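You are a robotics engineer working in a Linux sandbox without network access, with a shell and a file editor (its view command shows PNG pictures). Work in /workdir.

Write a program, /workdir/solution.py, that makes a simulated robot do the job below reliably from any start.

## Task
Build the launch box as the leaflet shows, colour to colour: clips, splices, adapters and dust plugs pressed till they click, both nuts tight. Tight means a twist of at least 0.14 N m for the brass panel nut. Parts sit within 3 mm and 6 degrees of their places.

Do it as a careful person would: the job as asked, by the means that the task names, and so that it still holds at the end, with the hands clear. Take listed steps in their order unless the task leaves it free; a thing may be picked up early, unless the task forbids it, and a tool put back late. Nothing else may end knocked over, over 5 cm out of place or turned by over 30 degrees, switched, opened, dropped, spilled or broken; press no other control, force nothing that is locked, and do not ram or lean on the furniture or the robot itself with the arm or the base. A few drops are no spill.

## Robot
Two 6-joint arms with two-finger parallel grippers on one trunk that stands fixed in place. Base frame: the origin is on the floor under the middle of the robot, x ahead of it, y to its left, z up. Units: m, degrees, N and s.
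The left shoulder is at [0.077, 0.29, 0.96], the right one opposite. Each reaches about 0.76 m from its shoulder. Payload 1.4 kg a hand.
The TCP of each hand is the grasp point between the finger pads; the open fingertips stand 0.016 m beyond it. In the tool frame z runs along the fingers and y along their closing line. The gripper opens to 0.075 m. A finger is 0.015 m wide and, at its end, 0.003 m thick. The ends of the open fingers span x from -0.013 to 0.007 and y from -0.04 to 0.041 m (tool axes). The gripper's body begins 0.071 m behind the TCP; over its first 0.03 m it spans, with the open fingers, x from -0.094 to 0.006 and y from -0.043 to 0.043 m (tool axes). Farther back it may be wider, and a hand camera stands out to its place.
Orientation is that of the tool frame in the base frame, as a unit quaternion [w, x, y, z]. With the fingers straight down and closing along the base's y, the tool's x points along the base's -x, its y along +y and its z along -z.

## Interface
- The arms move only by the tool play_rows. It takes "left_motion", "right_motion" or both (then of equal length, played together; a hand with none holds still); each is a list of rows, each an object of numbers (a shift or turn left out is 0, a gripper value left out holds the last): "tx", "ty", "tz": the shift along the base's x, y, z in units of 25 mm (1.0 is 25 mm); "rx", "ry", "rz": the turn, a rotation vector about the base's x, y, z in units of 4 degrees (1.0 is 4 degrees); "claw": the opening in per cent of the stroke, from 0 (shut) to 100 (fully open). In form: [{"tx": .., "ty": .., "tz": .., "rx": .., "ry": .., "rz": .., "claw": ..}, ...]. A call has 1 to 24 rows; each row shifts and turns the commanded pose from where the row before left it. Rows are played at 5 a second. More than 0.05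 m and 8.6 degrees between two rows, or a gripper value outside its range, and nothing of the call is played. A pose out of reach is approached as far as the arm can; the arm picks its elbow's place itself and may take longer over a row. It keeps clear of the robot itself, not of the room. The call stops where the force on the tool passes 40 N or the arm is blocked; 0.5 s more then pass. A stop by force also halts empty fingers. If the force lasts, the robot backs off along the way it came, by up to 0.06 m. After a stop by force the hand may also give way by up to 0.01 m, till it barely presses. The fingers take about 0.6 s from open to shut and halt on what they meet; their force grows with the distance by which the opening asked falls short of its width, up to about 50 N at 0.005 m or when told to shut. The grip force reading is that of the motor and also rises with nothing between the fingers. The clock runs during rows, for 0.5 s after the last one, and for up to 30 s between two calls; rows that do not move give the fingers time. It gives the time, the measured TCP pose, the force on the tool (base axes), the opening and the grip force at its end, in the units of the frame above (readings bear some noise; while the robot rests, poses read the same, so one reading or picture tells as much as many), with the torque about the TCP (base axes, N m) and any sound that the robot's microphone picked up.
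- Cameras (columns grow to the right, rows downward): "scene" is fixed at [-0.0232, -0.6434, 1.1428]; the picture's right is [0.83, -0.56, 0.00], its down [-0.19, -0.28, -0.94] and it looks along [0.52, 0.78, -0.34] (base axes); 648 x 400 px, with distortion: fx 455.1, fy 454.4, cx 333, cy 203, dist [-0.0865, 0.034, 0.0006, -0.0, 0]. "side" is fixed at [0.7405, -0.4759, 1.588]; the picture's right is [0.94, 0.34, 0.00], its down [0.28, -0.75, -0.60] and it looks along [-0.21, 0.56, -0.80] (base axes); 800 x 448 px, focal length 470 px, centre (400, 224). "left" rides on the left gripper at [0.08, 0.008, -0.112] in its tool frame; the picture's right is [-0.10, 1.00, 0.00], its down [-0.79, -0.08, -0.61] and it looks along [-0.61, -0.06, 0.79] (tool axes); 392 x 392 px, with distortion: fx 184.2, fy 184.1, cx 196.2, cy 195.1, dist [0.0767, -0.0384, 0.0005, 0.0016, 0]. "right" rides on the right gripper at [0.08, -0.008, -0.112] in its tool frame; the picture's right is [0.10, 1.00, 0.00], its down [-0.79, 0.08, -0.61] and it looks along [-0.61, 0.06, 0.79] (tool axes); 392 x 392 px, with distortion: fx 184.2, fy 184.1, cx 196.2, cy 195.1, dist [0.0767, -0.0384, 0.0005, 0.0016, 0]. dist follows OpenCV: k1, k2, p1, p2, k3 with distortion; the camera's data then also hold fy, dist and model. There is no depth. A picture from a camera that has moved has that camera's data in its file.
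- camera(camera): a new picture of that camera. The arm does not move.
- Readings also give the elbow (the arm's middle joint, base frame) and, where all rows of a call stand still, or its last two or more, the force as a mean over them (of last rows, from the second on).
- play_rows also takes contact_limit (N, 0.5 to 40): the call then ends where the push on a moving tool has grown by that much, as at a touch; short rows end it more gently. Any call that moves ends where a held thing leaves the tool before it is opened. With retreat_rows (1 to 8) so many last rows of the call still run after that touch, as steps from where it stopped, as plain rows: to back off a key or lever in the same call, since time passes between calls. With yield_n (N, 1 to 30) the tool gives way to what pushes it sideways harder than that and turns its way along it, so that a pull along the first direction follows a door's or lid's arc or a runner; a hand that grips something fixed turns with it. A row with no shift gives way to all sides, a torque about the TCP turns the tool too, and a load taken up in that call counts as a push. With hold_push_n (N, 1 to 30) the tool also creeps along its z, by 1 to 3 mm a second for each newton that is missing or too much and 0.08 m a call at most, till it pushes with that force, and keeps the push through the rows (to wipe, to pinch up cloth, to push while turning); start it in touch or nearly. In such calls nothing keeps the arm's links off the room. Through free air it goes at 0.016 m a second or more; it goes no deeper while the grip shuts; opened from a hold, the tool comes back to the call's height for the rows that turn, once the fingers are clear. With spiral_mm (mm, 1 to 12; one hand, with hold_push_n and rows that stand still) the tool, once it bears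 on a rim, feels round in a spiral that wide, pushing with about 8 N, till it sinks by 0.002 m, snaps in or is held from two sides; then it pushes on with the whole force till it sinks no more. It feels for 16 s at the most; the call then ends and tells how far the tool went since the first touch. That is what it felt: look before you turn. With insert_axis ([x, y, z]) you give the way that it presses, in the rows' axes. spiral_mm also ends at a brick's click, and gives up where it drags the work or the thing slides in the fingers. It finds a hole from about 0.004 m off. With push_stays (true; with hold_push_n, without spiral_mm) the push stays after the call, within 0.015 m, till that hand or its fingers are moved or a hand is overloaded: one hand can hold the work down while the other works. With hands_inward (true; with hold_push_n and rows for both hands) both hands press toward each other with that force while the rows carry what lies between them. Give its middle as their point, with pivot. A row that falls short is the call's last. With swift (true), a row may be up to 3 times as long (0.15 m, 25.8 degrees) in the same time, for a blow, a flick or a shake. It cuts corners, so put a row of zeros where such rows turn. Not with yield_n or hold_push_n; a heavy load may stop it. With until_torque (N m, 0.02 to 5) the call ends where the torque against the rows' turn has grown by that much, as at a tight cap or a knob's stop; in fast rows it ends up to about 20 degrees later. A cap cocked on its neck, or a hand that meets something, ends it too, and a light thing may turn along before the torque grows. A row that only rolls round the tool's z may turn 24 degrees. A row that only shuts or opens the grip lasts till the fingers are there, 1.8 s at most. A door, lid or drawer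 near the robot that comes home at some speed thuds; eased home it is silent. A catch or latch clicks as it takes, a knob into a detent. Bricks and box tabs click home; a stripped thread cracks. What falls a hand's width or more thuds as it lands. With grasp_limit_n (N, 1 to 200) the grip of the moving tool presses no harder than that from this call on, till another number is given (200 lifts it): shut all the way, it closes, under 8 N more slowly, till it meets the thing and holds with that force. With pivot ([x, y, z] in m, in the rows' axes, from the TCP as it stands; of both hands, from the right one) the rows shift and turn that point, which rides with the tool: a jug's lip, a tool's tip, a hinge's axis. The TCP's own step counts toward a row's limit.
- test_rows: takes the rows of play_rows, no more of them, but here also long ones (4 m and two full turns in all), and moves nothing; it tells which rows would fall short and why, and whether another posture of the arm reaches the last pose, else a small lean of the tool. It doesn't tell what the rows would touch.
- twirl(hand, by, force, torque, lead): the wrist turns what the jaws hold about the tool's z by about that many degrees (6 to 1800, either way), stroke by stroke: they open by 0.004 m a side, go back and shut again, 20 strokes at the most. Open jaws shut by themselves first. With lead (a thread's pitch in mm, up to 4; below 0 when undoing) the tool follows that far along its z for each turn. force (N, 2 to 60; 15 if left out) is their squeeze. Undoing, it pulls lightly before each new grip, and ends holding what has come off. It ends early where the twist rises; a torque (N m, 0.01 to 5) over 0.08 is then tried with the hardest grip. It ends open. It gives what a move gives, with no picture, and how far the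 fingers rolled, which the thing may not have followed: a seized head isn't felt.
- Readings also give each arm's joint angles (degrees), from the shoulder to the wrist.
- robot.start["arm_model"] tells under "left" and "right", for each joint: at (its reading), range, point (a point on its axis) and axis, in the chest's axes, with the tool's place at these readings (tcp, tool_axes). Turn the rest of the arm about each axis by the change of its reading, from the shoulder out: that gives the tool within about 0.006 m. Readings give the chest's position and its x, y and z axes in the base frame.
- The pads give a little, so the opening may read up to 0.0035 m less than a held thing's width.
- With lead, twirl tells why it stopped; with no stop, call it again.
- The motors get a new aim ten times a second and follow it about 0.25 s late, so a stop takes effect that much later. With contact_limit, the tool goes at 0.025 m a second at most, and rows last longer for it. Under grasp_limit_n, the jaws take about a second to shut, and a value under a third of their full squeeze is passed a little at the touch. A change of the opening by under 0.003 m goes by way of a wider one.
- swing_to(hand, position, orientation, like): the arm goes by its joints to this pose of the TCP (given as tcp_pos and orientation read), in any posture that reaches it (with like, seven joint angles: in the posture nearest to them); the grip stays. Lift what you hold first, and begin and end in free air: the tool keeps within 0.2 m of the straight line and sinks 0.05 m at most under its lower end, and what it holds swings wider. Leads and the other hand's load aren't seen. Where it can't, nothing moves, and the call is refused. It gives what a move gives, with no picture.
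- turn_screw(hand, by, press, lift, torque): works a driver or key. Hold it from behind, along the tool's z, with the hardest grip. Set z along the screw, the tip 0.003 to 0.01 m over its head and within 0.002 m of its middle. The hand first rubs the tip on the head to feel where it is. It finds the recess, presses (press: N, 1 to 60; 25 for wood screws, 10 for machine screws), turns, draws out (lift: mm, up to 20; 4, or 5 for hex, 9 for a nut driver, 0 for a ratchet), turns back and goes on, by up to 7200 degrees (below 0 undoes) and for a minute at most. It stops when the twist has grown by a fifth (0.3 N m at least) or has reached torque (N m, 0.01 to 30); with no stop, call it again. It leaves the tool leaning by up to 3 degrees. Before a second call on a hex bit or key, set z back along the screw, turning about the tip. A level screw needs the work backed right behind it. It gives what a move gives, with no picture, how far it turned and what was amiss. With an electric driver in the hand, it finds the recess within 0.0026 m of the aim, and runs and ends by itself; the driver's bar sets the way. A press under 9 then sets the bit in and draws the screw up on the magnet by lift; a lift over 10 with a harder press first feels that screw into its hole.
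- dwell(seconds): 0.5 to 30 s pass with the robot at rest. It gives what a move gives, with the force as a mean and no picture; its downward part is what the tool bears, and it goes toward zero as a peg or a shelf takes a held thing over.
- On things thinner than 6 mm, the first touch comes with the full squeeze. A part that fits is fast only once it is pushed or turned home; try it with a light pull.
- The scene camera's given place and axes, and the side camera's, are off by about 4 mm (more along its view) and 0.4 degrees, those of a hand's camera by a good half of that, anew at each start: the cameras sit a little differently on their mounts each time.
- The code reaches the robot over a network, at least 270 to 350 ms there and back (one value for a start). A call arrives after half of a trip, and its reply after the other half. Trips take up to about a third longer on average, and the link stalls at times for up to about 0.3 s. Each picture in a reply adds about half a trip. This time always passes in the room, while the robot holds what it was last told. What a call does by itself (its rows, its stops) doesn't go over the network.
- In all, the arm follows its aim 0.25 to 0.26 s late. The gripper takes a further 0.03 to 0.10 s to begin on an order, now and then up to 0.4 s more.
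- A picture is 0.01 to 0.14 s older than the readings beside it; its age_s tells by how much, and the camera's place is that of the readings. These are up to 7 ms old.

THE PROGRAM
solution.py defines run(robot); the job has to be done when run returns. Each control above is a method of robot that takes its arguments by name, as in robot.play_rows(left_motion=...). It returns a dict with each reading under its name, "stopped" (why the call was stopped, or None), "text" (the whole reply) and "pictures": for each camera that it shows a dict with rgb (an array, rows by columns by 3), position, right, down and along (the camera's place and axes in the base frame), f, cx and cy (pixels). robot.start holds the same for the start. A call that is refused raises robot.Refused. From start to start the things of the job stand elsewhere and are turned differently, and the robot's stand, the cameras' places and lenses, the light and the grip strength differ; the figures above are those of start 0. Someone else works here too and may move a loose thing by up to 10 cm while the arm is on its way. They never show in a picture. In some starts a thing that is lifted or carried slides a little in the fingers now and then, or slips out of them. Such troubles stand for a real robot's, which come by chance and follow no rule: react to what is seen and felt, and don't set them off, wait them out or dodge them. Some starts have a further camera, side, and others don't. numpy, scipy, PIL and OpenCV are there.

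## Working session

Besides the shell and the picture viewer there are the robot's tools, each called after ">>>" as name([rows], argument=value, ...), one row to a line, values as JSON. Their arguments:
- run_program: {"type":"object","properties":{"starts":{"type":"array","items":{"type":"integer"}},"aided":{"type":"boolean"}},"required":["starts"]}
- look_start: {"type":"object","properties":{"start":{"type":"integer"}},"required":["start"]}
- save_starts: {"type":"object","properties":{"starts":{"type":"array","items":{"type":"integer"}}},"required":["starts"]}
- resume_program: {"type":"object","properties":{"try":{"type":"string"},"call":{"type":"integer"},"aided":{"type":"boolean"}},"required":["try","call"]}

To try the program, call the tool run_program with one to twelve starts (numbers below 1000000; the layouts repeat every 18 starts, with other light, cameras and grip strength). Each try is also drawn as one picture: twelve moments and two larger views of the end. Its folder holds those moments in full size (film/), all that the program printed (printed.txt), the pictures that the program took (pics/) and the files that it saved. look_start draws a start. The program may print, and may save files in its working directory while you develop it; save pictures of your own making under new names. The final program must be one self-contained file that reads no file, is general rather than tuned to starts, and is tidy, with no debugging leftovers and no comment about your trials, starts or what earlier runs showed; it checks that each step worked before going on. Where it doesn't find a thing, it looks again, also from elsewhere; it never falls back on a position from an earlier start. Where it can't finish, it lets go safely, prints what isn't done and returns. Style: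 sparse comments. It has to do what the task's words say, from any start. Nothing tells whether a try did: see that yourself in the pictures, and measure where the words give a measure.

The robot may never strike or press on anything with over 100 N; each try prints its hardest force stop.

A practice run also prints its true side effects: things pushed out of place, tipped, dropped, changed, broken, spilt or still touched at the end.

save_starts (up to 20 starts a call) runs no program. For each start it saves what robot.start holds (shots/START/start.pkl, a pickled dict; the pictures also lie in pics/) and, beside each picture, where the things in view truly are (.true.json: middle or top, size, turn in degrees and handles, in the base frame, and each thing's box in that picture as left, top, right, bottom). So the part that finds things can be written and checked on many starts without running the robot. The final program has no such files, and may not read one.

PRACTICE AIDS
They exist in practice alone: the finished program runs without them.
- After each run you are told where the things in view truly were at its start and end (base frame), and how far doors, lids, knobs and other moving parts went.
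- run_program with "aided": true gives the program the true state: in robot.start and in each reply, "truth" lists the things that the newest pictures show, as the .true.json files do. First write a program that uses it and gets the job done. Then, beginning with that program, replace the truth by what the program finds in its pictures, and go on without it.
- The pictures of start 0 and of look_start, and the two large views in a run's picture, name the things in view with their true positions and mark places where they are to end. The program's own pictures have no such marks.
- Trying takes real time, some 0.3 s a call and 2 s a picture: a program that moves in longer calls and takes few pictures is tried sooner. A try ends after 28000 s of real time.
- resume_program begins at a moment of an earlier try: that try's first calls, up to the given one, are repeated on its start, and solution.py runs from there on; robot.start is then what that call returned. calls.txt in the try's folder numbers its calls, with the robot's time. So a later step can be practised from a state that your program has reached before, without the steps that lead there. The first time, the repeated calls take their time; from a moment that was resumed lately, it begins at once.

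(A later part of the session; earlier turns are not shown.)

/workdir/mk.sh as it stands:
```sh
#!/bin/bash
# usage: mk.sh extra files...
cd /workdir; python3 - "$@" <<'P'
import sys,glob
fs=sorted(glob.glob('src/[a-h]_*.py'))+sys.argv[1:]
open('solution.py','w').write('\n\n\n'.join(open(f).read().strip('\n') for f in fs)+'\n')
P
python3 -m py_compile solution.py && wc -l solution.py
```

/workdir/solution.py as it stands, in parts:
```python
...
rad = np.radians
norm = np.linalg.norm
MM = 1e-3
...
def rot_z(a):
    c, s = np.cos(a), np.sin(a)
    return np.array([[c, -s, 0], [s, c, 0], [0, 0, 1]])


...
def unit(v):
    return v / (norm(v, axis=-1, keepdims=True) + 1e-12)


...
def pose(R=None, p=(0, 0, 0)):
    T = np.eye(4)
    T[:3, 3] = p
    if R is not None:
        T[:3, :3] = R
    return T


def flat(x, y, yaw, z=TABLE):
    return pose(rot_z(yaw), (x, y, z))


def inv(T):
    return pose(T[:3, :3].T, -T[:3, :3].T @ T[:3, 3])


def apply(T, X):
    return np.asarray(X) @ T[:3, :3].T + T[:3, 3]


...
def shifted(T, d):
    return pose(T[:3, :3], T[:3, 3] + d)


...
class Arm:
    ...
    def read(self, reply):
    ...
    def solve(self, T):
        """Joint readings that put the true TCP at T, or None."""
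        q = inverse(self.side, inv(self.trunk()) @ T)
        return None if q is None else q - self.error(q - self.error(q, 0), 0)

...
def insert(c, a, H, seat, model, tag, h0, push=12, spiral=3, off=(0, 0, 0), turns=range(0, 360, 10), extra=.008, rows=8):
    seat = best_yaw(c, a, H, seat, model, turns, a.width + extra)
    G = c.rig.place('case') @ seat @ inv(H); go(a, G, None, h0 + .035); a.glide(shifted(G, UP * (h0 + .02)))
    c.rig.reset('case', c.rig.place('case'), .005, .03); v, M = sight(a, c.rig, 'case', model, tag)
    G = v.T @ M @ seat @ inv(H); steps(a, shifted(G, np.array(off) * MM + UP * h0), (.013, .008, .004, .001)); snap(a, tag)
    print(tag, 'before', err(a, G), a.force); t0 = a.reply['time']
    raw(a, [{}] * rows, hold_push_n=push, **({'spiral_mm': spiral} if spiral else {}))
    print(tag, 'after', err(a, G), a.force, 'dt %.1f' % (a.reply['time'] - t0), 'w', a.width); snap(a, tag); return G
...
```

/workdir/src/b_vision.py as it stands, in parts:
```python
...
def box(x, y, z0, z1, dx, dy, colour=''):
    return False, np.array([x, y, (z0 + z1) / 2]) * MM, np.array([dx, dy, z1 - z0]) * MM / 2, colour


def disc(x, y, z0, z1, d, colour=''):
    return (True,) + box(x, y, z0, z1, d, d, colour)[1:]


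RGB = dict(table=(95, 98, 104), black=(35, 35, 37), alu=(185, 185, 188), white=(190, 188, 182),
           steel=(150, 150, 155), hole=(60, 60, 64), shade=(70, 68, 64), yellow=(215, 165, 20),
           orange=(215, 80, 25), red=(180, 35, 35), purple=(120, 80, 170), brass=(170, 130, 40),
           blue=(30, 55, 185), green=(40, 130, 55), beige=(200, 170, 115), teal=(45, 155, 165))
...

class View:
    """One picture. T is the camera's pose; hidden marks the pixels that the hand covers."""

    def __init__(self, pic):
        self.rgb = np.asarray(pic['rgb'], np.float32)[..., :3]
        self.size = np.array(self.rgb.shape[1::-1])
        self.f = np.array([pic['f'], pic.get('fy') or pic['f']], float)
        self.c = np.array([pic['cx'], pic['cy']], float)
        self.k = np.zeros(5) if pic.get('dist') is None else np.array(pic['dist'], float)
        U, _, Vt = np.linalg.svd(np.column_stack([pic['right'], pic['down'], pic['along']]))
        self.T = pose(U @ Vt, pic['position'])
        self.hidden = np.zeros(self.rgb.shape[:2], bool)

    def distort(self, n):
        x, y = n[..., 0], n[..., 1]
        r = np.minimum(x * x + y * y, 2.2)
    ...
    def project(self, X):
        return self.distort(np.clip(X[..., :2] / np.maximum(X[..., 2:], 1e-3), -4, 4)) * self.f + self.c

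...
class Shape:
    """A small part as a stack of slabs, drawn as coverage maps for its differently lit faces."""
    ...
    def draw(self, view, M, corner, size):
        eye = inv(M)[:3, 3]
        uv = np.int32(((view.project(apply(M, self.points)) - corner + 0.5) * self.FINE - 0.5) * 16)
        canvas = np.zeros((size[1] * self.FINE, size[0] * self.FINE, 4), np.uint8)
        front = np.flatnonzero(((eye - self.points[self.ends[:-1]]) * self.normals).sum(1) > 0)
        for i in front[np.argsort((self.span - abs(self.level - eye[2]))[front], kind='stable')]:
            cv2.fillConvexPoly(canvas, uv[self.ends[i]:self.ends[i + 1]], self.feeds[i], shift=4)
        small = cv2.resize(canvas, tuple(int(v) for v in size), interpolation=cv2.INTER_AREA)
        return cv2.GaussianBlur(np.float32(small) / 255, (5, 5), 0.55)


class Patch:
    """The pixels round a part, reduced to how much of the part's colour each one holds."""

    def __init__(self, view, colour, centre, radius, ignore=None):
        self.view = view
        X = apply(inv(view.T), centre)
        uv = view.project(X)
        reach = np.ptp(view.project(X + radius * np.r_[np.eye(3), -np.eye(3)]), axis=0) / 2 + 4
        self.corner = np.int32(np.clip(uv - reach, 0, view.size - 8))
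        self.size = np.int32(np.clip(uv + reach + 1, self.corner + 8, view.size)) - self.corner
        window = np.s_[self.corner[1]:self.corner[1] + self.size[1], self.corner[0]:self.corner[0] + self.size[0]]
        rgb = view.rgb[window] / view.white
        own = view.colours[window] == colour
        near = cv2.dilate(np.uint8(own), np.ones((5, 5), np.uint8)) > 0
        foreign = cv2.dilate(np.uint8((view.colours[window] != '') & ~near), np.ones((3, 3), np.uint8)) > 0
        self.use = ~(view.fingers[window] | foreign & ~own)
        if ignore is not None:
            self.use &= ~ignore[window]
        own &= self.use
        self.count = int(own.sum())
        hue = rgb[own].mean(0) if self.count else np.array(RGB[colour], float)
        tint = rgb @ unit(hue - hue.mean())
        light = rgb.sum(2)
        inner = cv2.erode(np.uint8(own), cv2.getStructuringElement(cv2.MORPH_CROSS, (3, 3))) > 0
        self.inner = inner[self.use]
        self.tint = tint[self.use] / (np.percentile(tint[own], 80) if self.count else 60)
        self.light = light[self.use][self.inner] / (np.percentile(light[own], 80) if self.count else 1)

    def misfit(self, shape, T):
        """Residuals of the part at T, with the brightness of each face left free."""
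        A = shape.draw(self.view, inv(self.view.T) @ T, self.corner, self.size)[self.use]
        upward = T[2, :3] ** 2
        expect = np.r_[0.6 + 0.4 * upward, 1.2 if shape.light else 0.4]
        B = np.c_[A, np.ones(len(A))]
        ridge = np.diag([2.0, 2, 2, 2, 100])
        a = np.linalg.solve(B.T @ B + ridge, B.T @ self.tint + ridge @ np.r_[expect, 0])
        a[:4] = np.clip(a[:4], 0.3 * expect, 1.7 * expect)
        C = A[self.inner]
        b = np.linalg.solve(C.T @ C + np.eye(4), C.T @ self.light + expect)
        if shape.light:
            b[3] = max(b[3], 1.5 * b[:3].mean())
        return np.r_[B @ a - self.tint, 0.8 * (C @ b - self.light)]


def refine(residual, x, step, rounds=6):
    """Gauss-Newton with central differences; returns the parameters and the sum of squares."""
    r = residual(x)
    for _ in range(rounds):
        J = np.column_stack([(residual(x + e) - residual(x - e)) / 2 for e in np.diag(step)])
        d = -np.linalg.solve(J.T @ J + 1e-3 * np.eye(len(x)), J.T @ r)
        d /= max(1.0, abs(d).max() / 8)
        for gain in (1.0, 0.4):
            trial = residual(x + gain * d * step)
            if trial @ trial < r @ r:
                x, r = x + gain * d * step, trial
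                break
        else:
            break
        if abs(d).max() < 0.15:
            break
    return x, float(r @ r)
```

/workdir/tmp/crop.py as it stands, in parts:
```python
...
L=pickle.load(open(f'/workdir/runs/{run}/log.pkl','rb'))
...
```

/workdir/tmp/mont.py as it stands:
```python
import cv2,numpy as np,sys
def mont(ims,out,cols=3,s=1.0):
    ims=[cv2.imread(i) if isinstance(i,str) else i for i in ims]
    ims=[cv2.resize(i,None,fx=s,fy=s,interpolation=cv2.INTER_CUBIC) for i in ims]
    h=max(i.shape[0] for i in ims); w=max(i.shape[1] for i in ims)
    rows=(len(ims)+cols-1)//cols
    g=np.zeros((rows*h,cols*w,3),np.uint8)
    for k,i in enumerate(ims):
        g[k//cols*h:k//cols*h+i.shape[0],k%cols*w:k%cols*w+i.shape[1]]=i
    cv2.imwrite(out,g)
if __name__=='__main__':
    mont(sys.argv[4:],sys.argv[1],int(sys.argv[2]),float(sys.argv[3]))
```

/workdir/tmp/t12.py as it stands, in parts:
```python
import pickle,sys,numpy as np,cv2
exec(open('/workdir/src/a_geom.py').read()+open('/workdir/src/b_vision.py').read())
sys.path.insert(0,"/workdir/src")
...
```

```bash
cd /workdir; python3 - <<'P'
import pickle,glob,numpy as np
np.set_printoptions(precision=2,suppress=True,linewidth=200,sign=' ',floatmode='fixed')
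o=pickle.load(open(sorted(glob.glob('runs/*/id.pkl'))[-1],'rb'))
for a,b in zip(o,o[1:]):
    print('%-7s'%b[0],'dq',np.degrees(b[2]-a[2]),'aim-q',np.degrees(b[1]-b[2]),'tau',b[3][:4],'%.1f'%(b[4]-a[4]))
P
```

```text
fast    dq [-4.31 -0.39 -1.10  1.93  3.31  2.40] aim-q [-0.40 -1.58 -0.33  0.46  0.31  0.41] tau [ 0.30  1.18  0.78 -0.03] 1.3
swing   dq [ 2.38  0.61  2.09 -2.30 -2.38 -2.01] aim-q [ 0.23  0.81  0.58 -0.24 -0.31 -0.58] tau [-0.22 -0.31  0.98  1.14] 1.1
still1  dq [ 0.00  0.08 -0.02  0.07  0.01  0.00] aim-q [ 0.22  0.72  0.60 -0.31 -0.31 -0.58] tau [-0.17 -0.89 -0.65 -0.07] 1.1
still1  dq [ 0.01 -0.02  0.05 -0.04 -0.00  0.01] aim-q [ 0.21  0.74  0.54 -0.28 -0.31 -0.59] tau [-0.15 -0.66 -0.16  0.28] 1.0
still8  dq [ 0.02  0.02  0.04 -0.01 -0.01  0.02] aim-q [ 0.19  0.72  0.50 -0.27 -0.30 -0.61] tau [-0.04 -0.86 -0.57  0.01] 2.6
dwell   dq [ 0.01  0.03  0.02  0.03  0.00  0.01] aim-q [ 0.17  0.69  0.48 -0.29 -0.30 -0.61] tau [-0.38 -0.68 -0.55 -0.08] 3.9
shut    dq [-0.00 -0.04  0.11 -0.06 -0.09 -0.44] aim-q [ 0.18  0.73  0.38 -0.23 -0.21 -0.17] tau [-0.50 -0.64 -0.43  0.03] 1.2
open    dq [-0.00  0.01  0.01  0.00 -0.11 -0.00] aim-q [ 0.18  0.73  0.37 -0.24 -0.10 -0.17] tau [ 0.13 -0.73 -0.54 -0.03] 1.3
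soft    dq [ 0.03  0.43  0.20 -0.20  0.04 -0.09] aim-q [ 0.15  0.30  0.17 -0.04 -0.15 -0.08] tau [-0.32 -0.43 -0.47 -0.16] 2.6
open    dq [-0.08  0.03 -0.02  0.04 -0.07  0.02] aim-q [ 0.23  0.28  0.19 -0.08 -0.08 -0.10] tau [-0.28 -0.17  0.12  0.25] 1.3
fast    dq [-0.21 -4.34  2.12 -3.97 -2.32  2.38] aim-q [-0.04 -0.73  0.52 -0.40 -0.36  0.51] tau [ 0.16 -0.72 -2.77 -2.12] 1.3
play    dq [ 2.66  1.58 -2.02  2.28  2.28 -1.95] aim-q [ 0.30  0.69 -0.46  0.31  0.36 -0.53] tau [-0.82  0.77  2.00  1.39] 1.0
still1  dq [ 0.03 -0.02  0.02 -0.08 -0.05  0.01] aim-q [ 0.27  0.72 -0.49  0.39  0.41 -0.55] tau [-0.21  0.61  1.67  1.17] 1.0
still1  dq [ 0.00  0.00  0.00  0.00  0.00  0.00] aim-q [ 0.27  0.72 -0.49  0.39  0.41 -0.55] tau [-0.27  0.69  1.74  1.18] 1.1
still8  dq [ 0.02  0.01 -0.02 -0.01  0.00 -0.05] aim-q [ 0.25  0.70 -0.47  0.40  0.40 -0.50] tau [-0.31  0.31  1.48  1.18] 2.5
dwell   dq [ 0.01  0.03 -0.05  0.03 -0.00  0.01] aim-q [ 0.24  0.68 -0.41  0.38  0.41 -0.51] tau [-0.30  0.50  1.38  0.97] 3.8
shut    dq [ 0.02  0.09 -0.14  0.21  0.01 -0.42] aim-q [ 0.22  0.59 -0.27  0.17  0.40 -0.09] tau [ 0.04  0.75  1.81  1.25] 1.3
open    dq [-0.10 -0.04 -0.01 -0.01 -0.01  0.01] aim-q [ 0.31  0.63 -0.26  0.18  0.41 -0.10] tau [-0.14  0.09  0.18  0.11] 2.1
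soft    dq [ 0.00  0.01 -0.01 -0.01  0.01  0.05] aim-q [ 0.31  0.62 -0.25  0.19  0.40 -0.14] tau [-0.19  0.14  0.48  0.38] 2.6
open    dq [-0.01 -0.00  0.00  0.00 -0.01 -0.06] aim-q [ 0.33  0.62 -0.25  0.19  0.40 -0.09] tau [ 0.07  0.13 -0.01 -0.10] 1.3
fast    dq [ 0.88  4.85  1.95  4.14  1.52  3.91] aim-q [ 0.25  0.68  0.55  0.37  0.44  0.37] tau [ 0.05 -0.62 -0.30  0.13] 1.3
swing   dq [-2.50 -1.10 -1.90 -2.06 -2.18 -1.92] aim-q [-0.25 -1.22 -0.54 -0.57 -0.38 -0.71] tau [ 0.07  1.01  1.36  0.70] 1.0
still1  dq [ 0.00 -0.02 -0.25 -0.06 -0.12 -0.27] aim-q [-0.25 -1.20 -0.29 -0.52 -0.25 -0.44] tau [ 0.11  0.87  0.34 -0.18] 1.1
still1  dq [-0.01 -0.01 -0.01  0.00  0.00 -0.01] aim-q [-0.24 -1.19 -0.28 -0.52 -0.26 -0.44] tau [ 0.51  1.02  0.48 -0.16] 1.0
still8  dq [-0.01 -0.05  0.00 -0.04 -0.02 -0.05] aim-q [-0.23 -1.14 -0.29 -0.47 -0.24 -0.38] tau [ 0.13  0.67  0.33 -0.10] 2.5
dwell   dq [-0.05 -0.02 -0.05  0.02 -0.01 -0.02] aim-q [-0.18 -1.12 -0.24 -0.50 -0.23 -0.36] tau [ 0.10  0.55  0.13 -0.19] 3.9
shut    dq [ 0.05 -0.16 -0.00 -0.10  0.06  0.07] aim-q [-0.23 -0.95 -0.24 -0.39 -0.29 -0.43] tau [-0.06  0.31 -0.22 -0.35] 1.2
open    dq [-0.09 -0.00 -0.05  0.06 -0.07 -0.04] aim-q [-0.14 -0.95 -0.18 -0.45 -0.22 -0.40] tau [ 0.08  0.76  0.71  0.22] 1.3
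soft    dq [-0.01 -0.21 -0.13 -0.12 -0.01  0.04] aim-q [-0.13 -0.74 -0.05 -0.33 -0.21 -0.44] tau [ 0.32  0.67  0.47 -0.00] 2.5
open    dq [ 0.05 -0.03  0.03 -0.14  0.05 -0.03] aim-q [-0.18 -0.71 -0.09 -0.19 -0.26 -0.41] tau [ 0.30  0.12 -0.70 -0.71] 1.2
fast    dq [-1.27 -3.70  0.70 -2.49 -2.58 -4.95] aim-q [-0.22 -0.85  0.68 -0.38 -0.25 -0.52] tau [-0.11 -0.28 -1.58 -1.32] 1.1
play    dq [ 2.67  1.41 -1.96  2.62  2.45  2.06] aim-q [ 0.11  0.74 -0.36  0.00  0.30  0.42] tau [ 0.03  0.63  2.22  1.68] 1.0
still1  dq [ 0.03  0.01 -0.03 -0.01 -0.06  0.02] aim-q [ 0.08  0.73 -0.33  0.01  0.36  0.40] tau [-0.07  0.51  1.88  1.44] 1.1
still1  dq [-0.00 -0.01  0.01 -0.04 -0.01 -0.00] aim-q [ 0.09  0.74 -0.34  0.05  0.37  0.40] tau [-0.30  0.48  1.83  1.43] 1.0
still8  dq [ 0.01  0.03 -0.05  0.03 -0.00  0.01] aim-q [ 0.08  0.71 -0.29  0.02  0.37  0.40] tau [-0.53  0.49  1.92  1.51] 2.5
dwell   dq [ 0.02  0.05 -0.08 -0.02  0.02  0.01] aim-q [ 0.05  0.66 -0.20  0.04  0.36  0.39] tau [-0.25  0.54  1.69  1.26] 3.8
shut    dq [ 0.00  0.04 -0.01  0.01  0.07  0.26] aim-q [ 0.05  0.62 -0.19  0.03  0.29  0.13] tau [-0.21  0.04  0.88  0.81] 1.3
open    dq [ 0.03 -0.02  0.03 -0.09  0.09  0.02] aim-q [ 0.02  0.65 -0.22  0.12  0.20  0.11] tau [-0.25 -0.20 -0.03  0.11] 1.2
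soft    dq [ 0.04  0.12 -0.00  0.09  0.14 -0.04] aim-q [-0.02  0.52 -0.22  0.03  0.06  0.15] tau [ 0.19 -0.40 -0.49 -0.20] 2.7
open    dq [-0.01 -0.00  0.01 -0.11  0.03 -0.00] aim-q [-0.01  0.52 -0.23  0.14  0.03  0.15] tau [-0.27 -0.33 -0.62 -0.36] 1.3
start   dq [-0.32 -0.92  0.39  0.93  0.06  0.29] aim-q [-0.27  0.77  0.47 -0.46 -0.11  0.42] tau [-0.44 -0.63 -0.08  0.35] 2.1
swing   dq [-0.05  0.34  0.02 -0.01 -0.03 -0.02] aim-q [-0.22  0.59  0.45 -0.60 -0.08  0.45] tau [ 0.49 -0.56 -0.91 -0.47] 1.1
swing   dq [-0.00  0.03  0.03 -0.18 -0.01 -0.00] aim-q [-0.21  0.71  0.42 -0.57 -0.07  0.45] tau [ 0.03 -0.66 -0.07  0.37] 1.0
swing   dq [-0.00  0.20 -0.02 -0.14 -0.00 -0.00] aim-q [-0.21  0.66  0.44 -0.58 -0.07  0.45] tau [-0.09 -0.33  0.01  0.26] 1.1
swing   dq [-0.01  0.13  0.06 -0.23  0.00 -0.01] aim-q [-0.20  0.68  0.38 -0.49 -0.08  0.46] tau [ 0.50 -0.41 -0.16  0.13] 1.0
swing   dq [ 0.01  0.23 -0.00 -0.11  0.00  0.01] aim-q [-0.21  0.60  0.39 -0.53 -0.08  0.45] tau [ 0.15 -0.50 -0.15  0.22] 1.1
swing   dq [-0.00 -0.02  0.04 -0.09 -0.01  0.00] aim-q [-0.21  0.77  0.35 -0.59 -0.07  0.45] tau [ 0.68 -0.71 -0.27  0.24] 1.1
swing   dq [ 0.00  0.32  0.02 -0.20  0.02  0.05] aim-q [-0.22  0.60  0.33 -0.54 -0.09  0.40] tau [ 0.51 -0.45 -0.81 -0.42] 1.0
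swing   dq [-0.03  0.20 -0.04 -0.10 -0.00 -0.02] aim-q [-0.18  0.55  0.37 -0.59 -0.08  0.42] tau [ 0.13  0.67  1.89  1.42] 1.0
swing   dq [ 0.05  0.16 -0.00 -0.06  0.01  0.02] aim-q [-0.23  0.54  0.37 -0.68 -0.10  0.40] tau [-0.01 -0.33  0.02  0.26] 1.1
swing   dq [-0.00  0.16  0.02 -0.25 -0.01 -0.00] aim-q [-0.23  0.54  0.35 -0.58 -0.09  0.40] tau [ 0.36 -0.30  0.04  0.28] 1.1
start   dq [-0.02 -0.52  1.79 -0.71 -0.01 -0.02] aim-q [-0.20  0.06 -0.44  0.13 -0.09  0.41] tau [ 0.15  0.58  1.39  0.94] 2.1
swing   dq [-0.02 -0.01 -0.01 -0.04 -0.02 -0.00] aim-q [-0.19  0.14 -0.59  0.25 -0.06  0.42] tau [ 0.17  0.63  1.17  0.70] 1.1
swing   dq [-0.00 -0.01 -0.01  0.00  0.00 -0.00] aim-q [-0.19  0.22 -0.73  0.32 -0.06  0.42] tau [-0.12  0.46  0.73  0.37] 1.1
swing   dq [ 0.00  0.05 -0.30  0.05 -0.02 -0.00] aim-q [-0.19  0.25 -0.57  0.34 -0.05  0.42] tau [ 0.07  0.70  1.56  1.00] 1.0
swing   dq [ 0.02  0.00 -0.01 -0.01  0.05  0.01] aim-q [-0.20  0.32 -0.71  0.43 -0.10  0.41] tau [-0.06  1.11  1.80  1.01] 1.1
swing   dq [-0.04 -0.00 -0.29  0.24 -0.00  0.04] aim-q [-0.16  0.40 -0.57  0.26 -0.09  0.37] tau [ 0.10  0.89  1.82  1.16] 1.1
swing   dq [-0.01  0.02 -0.04  0.03  0.00 -0.01] aim-q [-0.15  0.45 -0.68  0.31 -0.10  0.37] tau [ 0.00  0.76  1.42  0.83] 1.0
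swing   dq [-0.00  0.02 -0.33  0.12 -0.06 -0.00] aim-q [-0.15  0.51 -0.50  0.26 -0.03  0.38] tau [ 0.21  0.63  1.68  1.16] 1.0
swing   dq [ 0.03 -0.00 -0.16  0.10  0.04  0.02] aim-q [-0.18  0.58 -0.49  0.24 -0.08  0.36] tau [ 0.10  0.53  1.82  1.37] 1.1
swing   dq [-0.00  0.01 -0.01 -0.01  0.00 -0.00] aim-q [-0.17  0.65 -0.63  0.32 -0.08  0.36] tau [-0.17  0.44  1.68  1.29] 1.0
swing   dq [-0.02  0.15 -0.21 -0.00 -0.00 -0.01] aim-q [-0.16  0.58 -0.56  0.40 -0.07  0.37] tau [ 0.20  0.70  1.59  1.06] 1.1
start   dq [-1.46  0.01 -0.03 -0.02  0.00 -1.16] aim-q [ 0.31  0.32 -0.03  0.17 -0.07  0.54] tau [-0.69  0.06  0.34  0.26] 2.1
swing   dq [ 0.23  0.01 -0.02 -0.01  0.00  0.15] aim-q [ 0.23  0.31 -0.01  0.18 -0.08  0.53] tau [-0.11  0.08  0.37  0.32] 1.1
swing   dq [ 0.14  0.01  0.01 -0.00 -0.01  0.12] aim-q [ 0.24  0.30 -0.02  0.18 -0.07  0.56] tau [-0.29  0.09  0.22  0.16] 1.1
swing   dq [ 0.14 -0.00  0.01  0.00  0.02  0.17] aim-q [ 0.24  0.30 -0.03  0.18 -0.08  0.54] tau [-0.39  0.29  0.49  0.26] 1.0
swing   dq [ 0.17  0.00 -0.00 -0.00 -0.02  0.14] aim-q [ 0.23  0.30 -0.03  0.18 -0.06  0.55] tau [-0.17  0.24  0.82  0.63] 1.1
swing   dq [ 0.16  0.01 -0.00 -0.01  0.01  0.17] aim-q [ 0.22  0.29 -0.03  0.19 -0.08  0.53] tau [-0.51 -0.02  0.18  0.18] 1.0
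swing   dq [ 0.11 -0.01 -0.00  0.01 -0.00  0.10] aim-q [ 0.26  0.30 -0.02  0.18 -0.08  0.57] tau [-0.56  0.14  0.66  0.53] 1.1
swing   dq [ 0.15  0.00 -0.00 -0.00 -0.02  0.13] aim-q [ 0.26  0.30 -0.02  0.18 -0.06  0.59] tau [-0.21  0.21  0.85  0.66] 1.0
swing   dq [ 0.15  0.02  0.02 -0.01  0.02  0.17] aim-q [ 0.27  0.28 -0.05  0.19 -0.08  0.57] tau [-0.16 -0.16  0.07  0.14] 1.1
swing   dq [ 0.14 -0.02  0.01  0.01 -0.06  0.12] aim-q [ 0.28  0.30 -0.05  0.18 -0.02  0.60] tau [-0.50 -0.13  0.28  0.33] 1.0
swing   dq [ 0.18  0.03 -0.00 -0.02  0.01  0.19] aim-q [ 0.25  0.27 -0.05  0.20 -0.02  0.56] tau [-0.15  0.03  0.21  0.18] 1.1
start   dq [-0.17 -1.40 -0.01  1.72  0.07 -0.03] aim-q [-0.08  0.68 -0.03 -0.52 -0.09  0.09] tau [-0.10  0.13  1.35  1.25] 2.1
play    dq [-0.05  0.10  0.02 -0.10  0.00  0.04] aim-q [-0.03  0.72 -0.06 -0.57 -0.10  0.05] tau [ 0.09  0.08  0.84  0.80] 1.1
play    dq [ 0.04  0.31 -0.03 -0.21  0.01 -0.05] aim-q [-0.07  0.56 -0.03 -0.51 -0.10  0.10] tau [ 0.10  0.04  0.86  0.82] 1.1
play    dq [ 0.03  0.14 -0.01 -0.09 -0.04  0.01] aim-q [-0.10  0.57 -0.02 -0.57 -0.06  0.09] tau [-0.29  0.30  0.98  0.81] 1.0
play    dq [-0.05  0.01 -0.01 -0.23  0.02  0.04] aim-q [-0.04  0.71 -0.00 -0.49 -0.08  0.04] tau [ 0.09 -0.22  0.25  0.40] 1.1
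play    dq [-0.02  0.28  0.00  0.04 -0.02 -0.07] aim-q [-0.02  0.58 -0.01 -0.68 -0.07  0.12] tau [ 0.08  0.42  1.67  1.35] 1.1
play    dq [-0.05  0.16 -0.06 -0.20 -0.01 -0.02] aim-q [ 0.03  0.57  0.05 -0.63 -0.06  0.14] tau [ 0.23  0.95  2.43  1.75] 1.1
play    dq [-0.03  0.30  0.02 -0.19  0.01 -0.07] aim-q [ 0.06  0.42  0.03 -0.58 -0.06  0.21] tau [-0.15  0.89  1.97  1.37] 1.0
play    dq [ 0.10  0.22 -0.00 -0.17  0.01  0.10] aim-q [-0.03  0.34  0.04 -0.56 -0.07  0.11] tau [-0.01  0.07  1.08  1.02] 1.0
play    dq [-0.00  0.09 -0.03 -0.04 -0.00 -0.00] aim-q [-0.03  0.41  0.06 -0.67 -0.07  0.11] tau [ 0.33  0.34  1.30  1.04] 1.2
play    dq [-0.02  0.18  0.01 -0.29 -0.00 -0.01] aim-q [-0.02  0.37  0.05 -0.53 -0.07  0.12] tau [-0.15 -0.24  0.50  0.63] 1.2
start   dq [-0.03 -0.80  1.48 -0.60 -0.04  0.04] aim-q [ 0.02  0.17 -0.43  0.06 -0.02  0.08] tau [-0.04  1.03  1.63  0.88] 2.2
play    dq [ 0.01 -0.03  0.01 -0.08  0.04  0.01] aim-q [ 0.00  0.28 -0.60  0.22 -0.06  0.07] tau [ 0.11  0.31  1.05  0.77] 1.1
play    dq [ 0.02  0.02 -0.23  0.07  0.04  0.01] aim-q [-0.02  0.34 -0.51  0.22 -0.11  0.06] tau [-0.30  0.73  1.52  1.00] 1.1
play    dq [ 0.05 -0.00 -0.06  0.00 -0.01 -0.04] aim-q [-0.07  0.41 -0.60  0.29 -0.10  0.10] tau [-0.27  1.14  1.90  1.07] 1.0
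play    dq [-0.05  0.02 -0.45  0.22 -0.06  0.04] aim-q [-0.01  0.47 -0.30  0.15 -0.04  0.06] tau [-0.17  0.72  1.88  1.33] 1.0
play    dq [-0.00  0.01 -0.01 -0.01  0.00 -0.00] aim-q [-0.01  0.53 -0.44  0.23 -0.04  0.06] tau [-0.26  0.82  2.02  1.39] 1.1
play    dq [ 0.08 -0.01 -0.10  0.11  0.01 -0.03] aim-q [-0.10  0.62 -0.48  0.20 -0.05  0.09] tau [-0.19  0.51  1.34  0.93] 1.1
play    dq [-0.00  0.01 -0.01 -0.01  0.00 -0.00] aim-q [-0.10  0.69 -0.62  0.28 -0.05  0.09] tau [-0.17  0.63  1.49  1.00] 1.0
play    dq [-0.05  0.06 -0.25  0.18 -0.02  0.04] aim-q [-0.05  0.70 -0.52  0.17 -0.03  0.04] tau [ 0.06  0.79  1.83  1.22] 1.1
play    dq [ 0.01  0.27 -0.41  0.10  0.00 -0.06] aim-q [-0.05  0.51 -0.26  0.15 -0.03  0.11] tau [-0.30  0.84  1.52  0.91] 1.0
play    dq [ 0.00  0.00  0.00  0.00  0.00  0.00] aim-q [-0.05  0.59 -0.41  0.22 -0.03  0.11] tau [-0.46  1.15  1.89  1.06] 1.1
start   dq [-1.39  0.02 -0.09  0.00  0.03 -1.45] aim-q [ 0.34  0.31  0.17 -0.03 -0.06  0.55] tau [-0.15  0.12  0.53  0.43] 2.2
play    dq [ 0.27  0.02  0.04 -0.01  0.01  0.18] aim-q [ 0.22  0.29  0.13 -0.02 -0.07  0.52] tau [-0.06 -0.19  0.20  0.33] 1.1
play    dq [ 0.17  0.03 -0.04 -0.03  0.01  0.18] aim-q [ 0.20  0.26  0.17  0.01 -0.09  0.49] tau [-0.29  0.22  0.43  0.26] 1.0
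play    dq [ 0.17 -0.03  0.03 -0.03 -0.02  0.14] aim-q [ 0.19  0.29  0.14  0.04 -0.07  0.51] tau [-0.19 -0.01  0.52  0.51] 1.1
play    dq [ 0.00  0.00  0.00  0.00  0.00  0.00] aim-q [ 0.34  0.29  0.14  0.04 -0.07  0.66] tau [-0.20  0.11  0.33  0.26] 1.0
play    dq [ 0.18 -0.02 -0.00  0.08  0.01  0.19] aim-q [ 0.31  0.32  0.14 -0.04 -0.07  0.62] tau [-0.62  0.13  0.57  0.45] 1.1
play    dq [ 0.13  0.02 -0.01 -0.02 -0.01  0.12] aim-q [ 0.33  0.30  0.15 -0.02 -0.06  0.65] tau [-0.20 -0.26  0.36  0.50] 1.1
play    dq [ 0.19  0.00  0.02  0.00  0.01  0.24] aim-q [ 0.28  0.29  0.13 -0.02 -0.08  0.55] tau [-0.21  0.10  0.43  0.36] 1.0
play    dq [ 0.15 -0.01 -0.02  0.00 -0.05  0.23] aim-q [ 0.28  0.30  0.15 -0.02 -0.03  0.47] tau [-0.40  0.34  0.79  0.54] 1.1
play    dq [ 0.23  0.01  0.03 -0.06 -0.01  0.22] aim-q [ 0.21  0.29  0.12  0.04 -0.03  0.41] tau [-0.12 -0.21  0.36  0.49] 1.0
play    dq [ 0.17 -0.02  0.01  0.01  0.01  0.07] aim-q [ 0.19  0.30  0.12  0.03 -0.04  0.49] tau [-0.17 -0.07  0.31  0.34] 1.1
```

```bash
cd /workdir
python3 - <<'P'
s=open('src/b_vision.py').read()
s=s.replace('''        self.hidden = np.zeros(self.rgb.shape[:2], bool)

    def distort''','''        self.hidden = np.zeros(self.rgb.shape[:2], bool)
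        self.balanced, self.colours = classify(self.rgb)

    def distort''')
s=s.replace('''class View:
''','''RED, ORANGE, WARM, GREEN, TEAL, BLUE, PURPLE = range(1, 8)
# Hue range in degrees and least saturation of each class; brass, beige and yellow share one.
HUES = {RED: (-20, 9, 0.4), ORANGE: (9, 29, 0.45), WARM: (29, 66, 0.2), GREEN: (100, 150, 0.3),
        TEAL: (165, 205, 0.3), BLUE: (215, 250, 0.5), PURPLE: (255, 295, 0.2)}
CLASS = dict(red=RED, orange=ORANGE, yellow=WARM, brass=WARM, beige=WARM, green=GREEN, teal=TEAL,
             blue=BLUE, purple=PURPLE)


def hue_saturation(rgb):
    a, b = rgb @ [0.816, -0.408, -0.408], rgb @ [0, 0.707, -0.707]
    return (np.degrees(np.arctan2(b, a)) + 40) % 360 - 40, np.hypot(a, b) / (rgb.mean(-1) + 6)


def classify(rgb):
    """The picture balanced on its greys, and each pixel's colour class (0: none)."""
    few = rgb[::4, ::4].reshape(-1, 3)
    grey = few[(hue_saturation(few)[1] < 0.16) & (abs(few.mean(1) - 125) < 65)]
    if len(grey) > 100:
        rgb = rgb / np.median(grey / grey.mean(1, keepdims=True), axis=0)
    hue, saturation = hue_saturation(rgb)
    classes = np.zeros(hue.shape, np.uint8)
    for k, (low, high, least) in HUES.items():
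        classes[(hue >= low) & (hue < high) & (saturation > least) & (saturation * rgb.mean(-1) > 12)] = k
    return rgb, classes


class View:
''')
open('src/b_vision.py','w').write(s)
P
./mk.sh; cat > tmp/cls.py <<'P'
import pickle,sys,cv2,numpy as np
sys.path.insert(0,'/workdir/tmp'); sys.path.insert(0,'/workdir')
from mont import mont
import solution as S
PAL=np.uint8([(0,0,0),(0,0,255),(0,128,255),(0,255,255),(0,255,0),(255,255,0),(255,60,0),(255,0,255)])
ims=[]
for a in sys.argv[1:]:
    run,i=a.split(':'); L=[l for l in pickle.load(open(f'/workdir/runs/{run}/log.pkl','rb')) if l['kind']=='cam']; l=L[int(i)]
    p=l.get('pic') or l['r']['pictures'][l['h']]
    v=S.View(p); im=np.ascontiguousarray(p['rgb'][:270,:,::-1]); ims+= [cv2.resize(im,None,fx=1.2,fy=1.2),cv2.resize(PAL[v.colours[:270]],None,fx=1.2,fy=1.2,interpolation=0)]
mont(ims,'/workdir/tmp/a.png',4)
P
python3 tmp/cls.py 015_start12:72 015_start12:12 015_start12:3 010_start15:2 010_start15:5 006_start0:3
```

```text
825 solution.py
```

View /workdir/tmp/a.png

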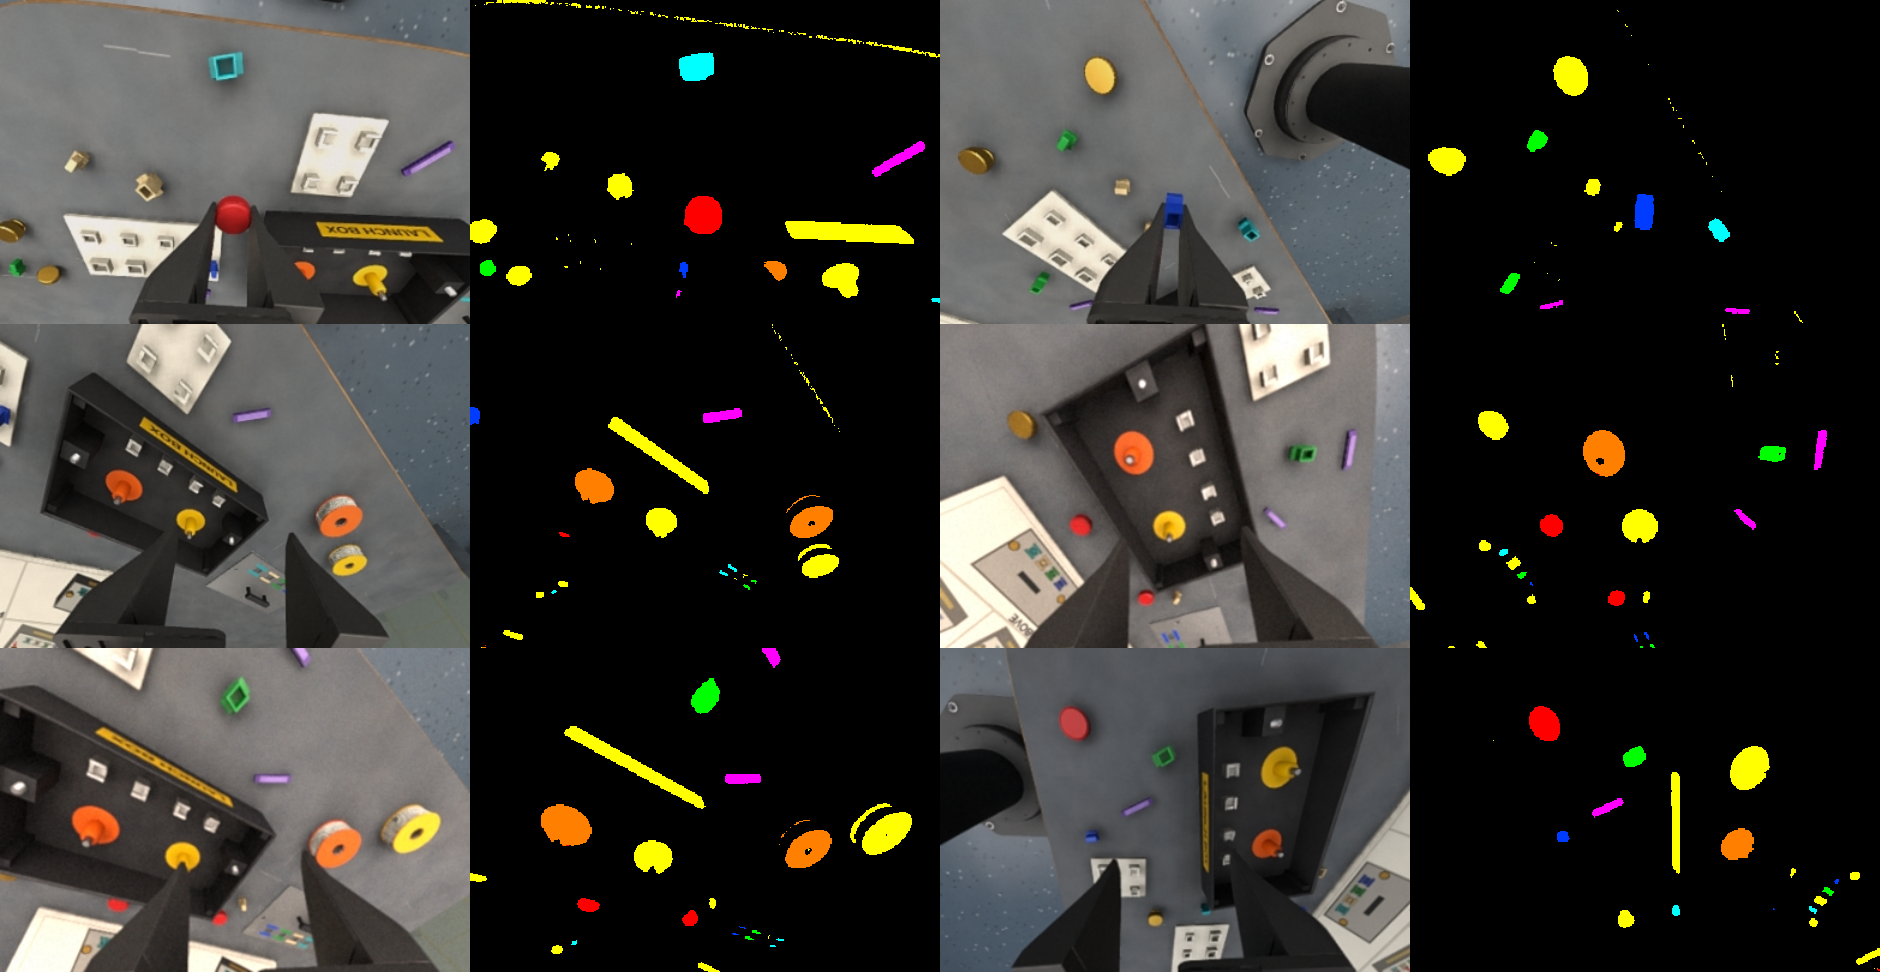

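```bash
cd /workdir; python3 - <<'P'
s=open('src/b_vision.py').read()
i=s.index('class Patch:'); j=s.index('def refine(')
s=s[:i]+'''class Patch:
    """The pixels round a part, reduced to how much of the part's colour each one holds."""

    def __init__(self, view, colour, centre, radius, ignore=None):
        self.view, self.camera = view, inv(view.T)
        X = apply(self.camera, centre)
        uv = view.project(X)
        reach = np.ptp(view.project(X + radius * np.r_[np.eye(3), -np.eye(3)]), axis=0) / 2 + 4
        self.corner = np.int32(np.clip(uv - reach, 0, view.size - 8))
        self.size = np.int32(np.clip(uv + reach + 1, self.corner + 8, view.size)) - self.corner
        window = np.s_[self.corner[1]:self.corner[1] + self.size[1], self.corner[0]:self.corner[0] + self.size[0]]
        rgb, classes = view.balanced[window], view.colours[window]
        own = classes == CLASS[colour]
        self.use = ~(view.hidden[window] | grown((classes > 0) & ~grown(own, 2), 1))
        if ignore is not None:
            self.use &= ~ignore[window]
        own &= self.use
        self.count = int(own.sum())
        hue = rgb[own].mean(0) if self.count else np.array(RGB[colour], float)
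        tint, light = rgb @ unit(hue - hue.mean()), rgb.sum(2)
        self.inner = ~grown(~own, 1)[self.use]
        self.tint = tint[self.use] / (np.percentile(tint[own], 80) if self.count else 60)
        self.light = light[self.use][self.inner] / (np.percentile(light[own], 80) if self.count else 1)

    def misfit(self, shape, T):
        """Residuals of the part at T, with the brightness of each face left free."""
        sharp = shape.draw(self.view, self.camera @ T, self.corner, self.size)
        A = cv2.GaussianBlur(sharp, (7, 7), BLUR[0])[self.use]
        C = cv2.GaussianBlur(sharp, (5, 5), BLUR[1])[self.use][self.inner]
        expect = np.r_[0.6 + 0.4 * T[2, :3] ** 2, 1.2 if shape.light else 0.4]
        B = np.c_[A, np.ones(len(A))]
        ridge = np.diag([2.0, 2, 2, 2, 100])
        a = np.linalg.solve(B.T @ B + ridge, B.T @ self.tint + ridge @ np.r_[expect, 0])
        a[:4] = np.clip(a[:4], 0.3 * expect, 1.7 * expect)
        b = np.linalg.solve(C.T @ C + np.eye(4), C.T @ self.light + expect)
        if shape.light:
            b[3] = max(b[3], 1.5 * b[:3].mean())
        return np.r_[B @ a - self.tint, 0.6 * (C @ b + (1 - C.sum(1)) * self.light - self.light)]


'''+s[j:]
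s=s.replace('''        small = cv2.resize(canvas, tuple(int(v) for v in size), interpolation=cv2.INTER_AREA)
        return cv2.GaussianBlur(np.float32(small) / 255, (5, 5), 0.55)''','''        return np.float32(cv2.resize(canvas, tuple(int(v) for v in size), interpolation=cv2.INTER_AREA)) / 255''')
s=s.replace('''def hue_saturation(rgb):''','''BLUR = [0.9, 0.5]


def grown(mask, n):
    return cv2.dilate(np.uint8(mask), np.ones((2 * n + 1, 2 * n + 1), np.uint8)) > 0


def hue_saturation(rgb):''')
open('src/b_vision.py','w').write(s)
P
./mk.sh; cat > tmp/dims.py <<'P'
import pickle,sys,cv2,numpy as np
sys.path.insert(0,'/workdir/tmp'); sys.path.insert(0,'/workdir')
from mont import mont
from solution import *
import solution as S
from scipy.optimize import least_squares
np.set_printoptions(precision=2,suppress=True,linewidth=200)
L=pickle.load(open('/workdir/runs/015_start12/log.pkl','rb'))
K={'adapter':('blue panel','blue',lambda p:[box(0,0,0,p[0],p[1],p[2]),box(0,0,p[0],p[3],22,11),box(0,0,p[3],26,p[4],p[5]),box(0,0,26,26.02,p[6],p[7],'dark')],[11,12.8,10,13,13.4,11,10,7.6]),
 'plug':('green dust','green',lambda p:[box(0,0,0,p[0],p[1],p[2]),box(0,0,p[0],p[3],p[6],p[7]),box(0,0,p[3],21,p[4],p[5])],[8,9,7,10,10,5,13,11]),
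 'nut':('nut','brass',lambda p:[disc(0,0,0,p[0],p[1]),disc(0,0,p[0],p[2],11),disc(0,0,p[2],p[3],p[4]),disc(0,0,p[3],18,p[5])],[2,15,7,17,22,20]),
 'clip':('clip','red',lambda p:[disc(0,0,0,p[0],p[1]),disc(0,0,p[0],12,p[2])],[10.5,24,22]),
 'splice':('splice','purple',lambda p:[box(0,0,0,p[0],p[1],p[2]),box(0,0,p[0],7,p[3],p[4],'light')],[5,38,6,30,4.5])}
ims=[]
for kind in sys.argv[1:]:
    name,colour,build,p0=K[kind]; V=[]
    for l in L:
        if l['tag']!='near '+name: continue
        v=View(l['pic']); v.T=l['T']
        t=min((t for t in l['truth'] if name in t['name']),key=lambda t:norm(np.array(t['centre'][:2])-[.47,-.47]))
        T=flat(*t['centre'][:2],rad(t['yaw'])); V.append(Patch(v,colour,np.array(t['centre']),.022))
    n=len(p0); sh=Shape(build(p0))
    D=[refine(lambda d:pa.misfit(sh,shifted(T,np.r_[d,0])),np.zeros(2),np.full(2,.2*MM),12)[0] for pa in V]
    def res(x):
        sh=Shape(build(x[:n])); S.BLUR[0]=x[n+1]
        return np.concatenate([pa.misfit(sh,shifted(T@pose(rot_z(x[n])),x[n+2+3*i:n+5+3*i]*MM)) for i,pa in enumerate(V)]+[x[n+4::3]*.5])
    x=np.r_[p0,0,.9,np.c_[np.array(D)/MM,np.zeros(len(V))].ravel()]
    x,c=refine(res,x,np.r_[[.2]*n,.02,.1,[.2]*(3*len(V))],15)
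    print(kind,x[:n],'yaw',np.degrees(x[n]),'blur',x[n+1],'cost/px',c/sum(pa.count for pa in V)); print(x[n+2:].reshape(-1,3).T)
    sh=Shape(build(x[:n]))
    for i,pa in enumerate(V[:7]):
        Tt=shifted(T@pose(rot_z(x[n])),x[n+2+3*i:n+5+3*i]*MM); r=pa.misfit(sh,Tt); m=np.zeros(pa.use.shape); m[pa.use]=r[:pa.use.sum()]
        im=np.uint8(np.clip(128+m*250,0,255)); ims.append(cv2.resize(cv2.cvtColor(im[::-1,::-1],8),(260,260),interpolation=0))
mont(ims,'/workdir/tmp/a.png',7)
P
time python3 tmp/dims.py adapter plug nut clip splice
```

```text
827 solution.py
adapter [11.43 13.26 10.91 14.38 13.68 11.79  9.72  8.02] yaw -0.09025234539522392 blur 1.3129956980536996 cost/px 0.014658150155849873
[[ 0.17  1.79  2.02  2.63  2.25  2.42  0.62]
 [-2.39 -1.87  0.09 -0.12  2.06  3.2   3.63]
 [-3.91 -3.75 -3.86 -3.59 -4.34 -3.45 -3.58]]
plug [ 8.03  8.12  6.51  9.7  11.54  5.94 13.04 10.39] yaw -0.046516804001782305 blur 1.454986653386107 cost/px 0.016623836045754667
[[ 0.61  1.78  0.92  0.92  1.16  1.76  0.52]
 [-0.42  0.63  1.39  1.    1.9   2.72  3.04]
 [-3.56 -3.2  -2.53 -2.55 -3.34 -3.48 -3.33]]
nut [ 1.88 13.19  8.44 18.05 21.28 18.54] yaw -2.2289287835797977 blur 1.636963306969799 cost/px 0.12597928438933037
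[[-0.35  1.34  0.08 -0.14 -0.96 -1.73 -0.59]
 [ 1.28 -0.3   1.48  0.97  1.14 -0.13  0.45]
 [-2.13 -1.62 -2.72 -2.36 -2.29 -1.42 -2.32]]
clip [11.14 24.08 22.05] yaw -10.174466595645791 blur 1.4537905224872012 cost/px 0.013584921593018672
[[ 0.53  1.41  1.21  1.99  1.38  1.63  0.66]
 [-1.23 -0.3   0.25 -0.07  1.26  1.69  2.24]
 [-2.91 -2.71 -2.86 -3.08 -2.99 -3.05 -3.08]]
splice [ 5.03 37.63  5.88 29.86  4.93] yaw -0.19626115447945552 blur 1.319931299598386 cost/px 0.0095624944480862
[[-0.16 -0.5  -1.05 -1.17 -0.2  -0.28 -0.23]
 [ 1.35  1.91  1.57  1.18  2.14  0.84  0.82]
 [-0.94 -1.02 -0.31 -1.   -1.35 -1.23 -1.64]]
real	0m26.279s
user	0m30.996s
sys	0m0.379s
```

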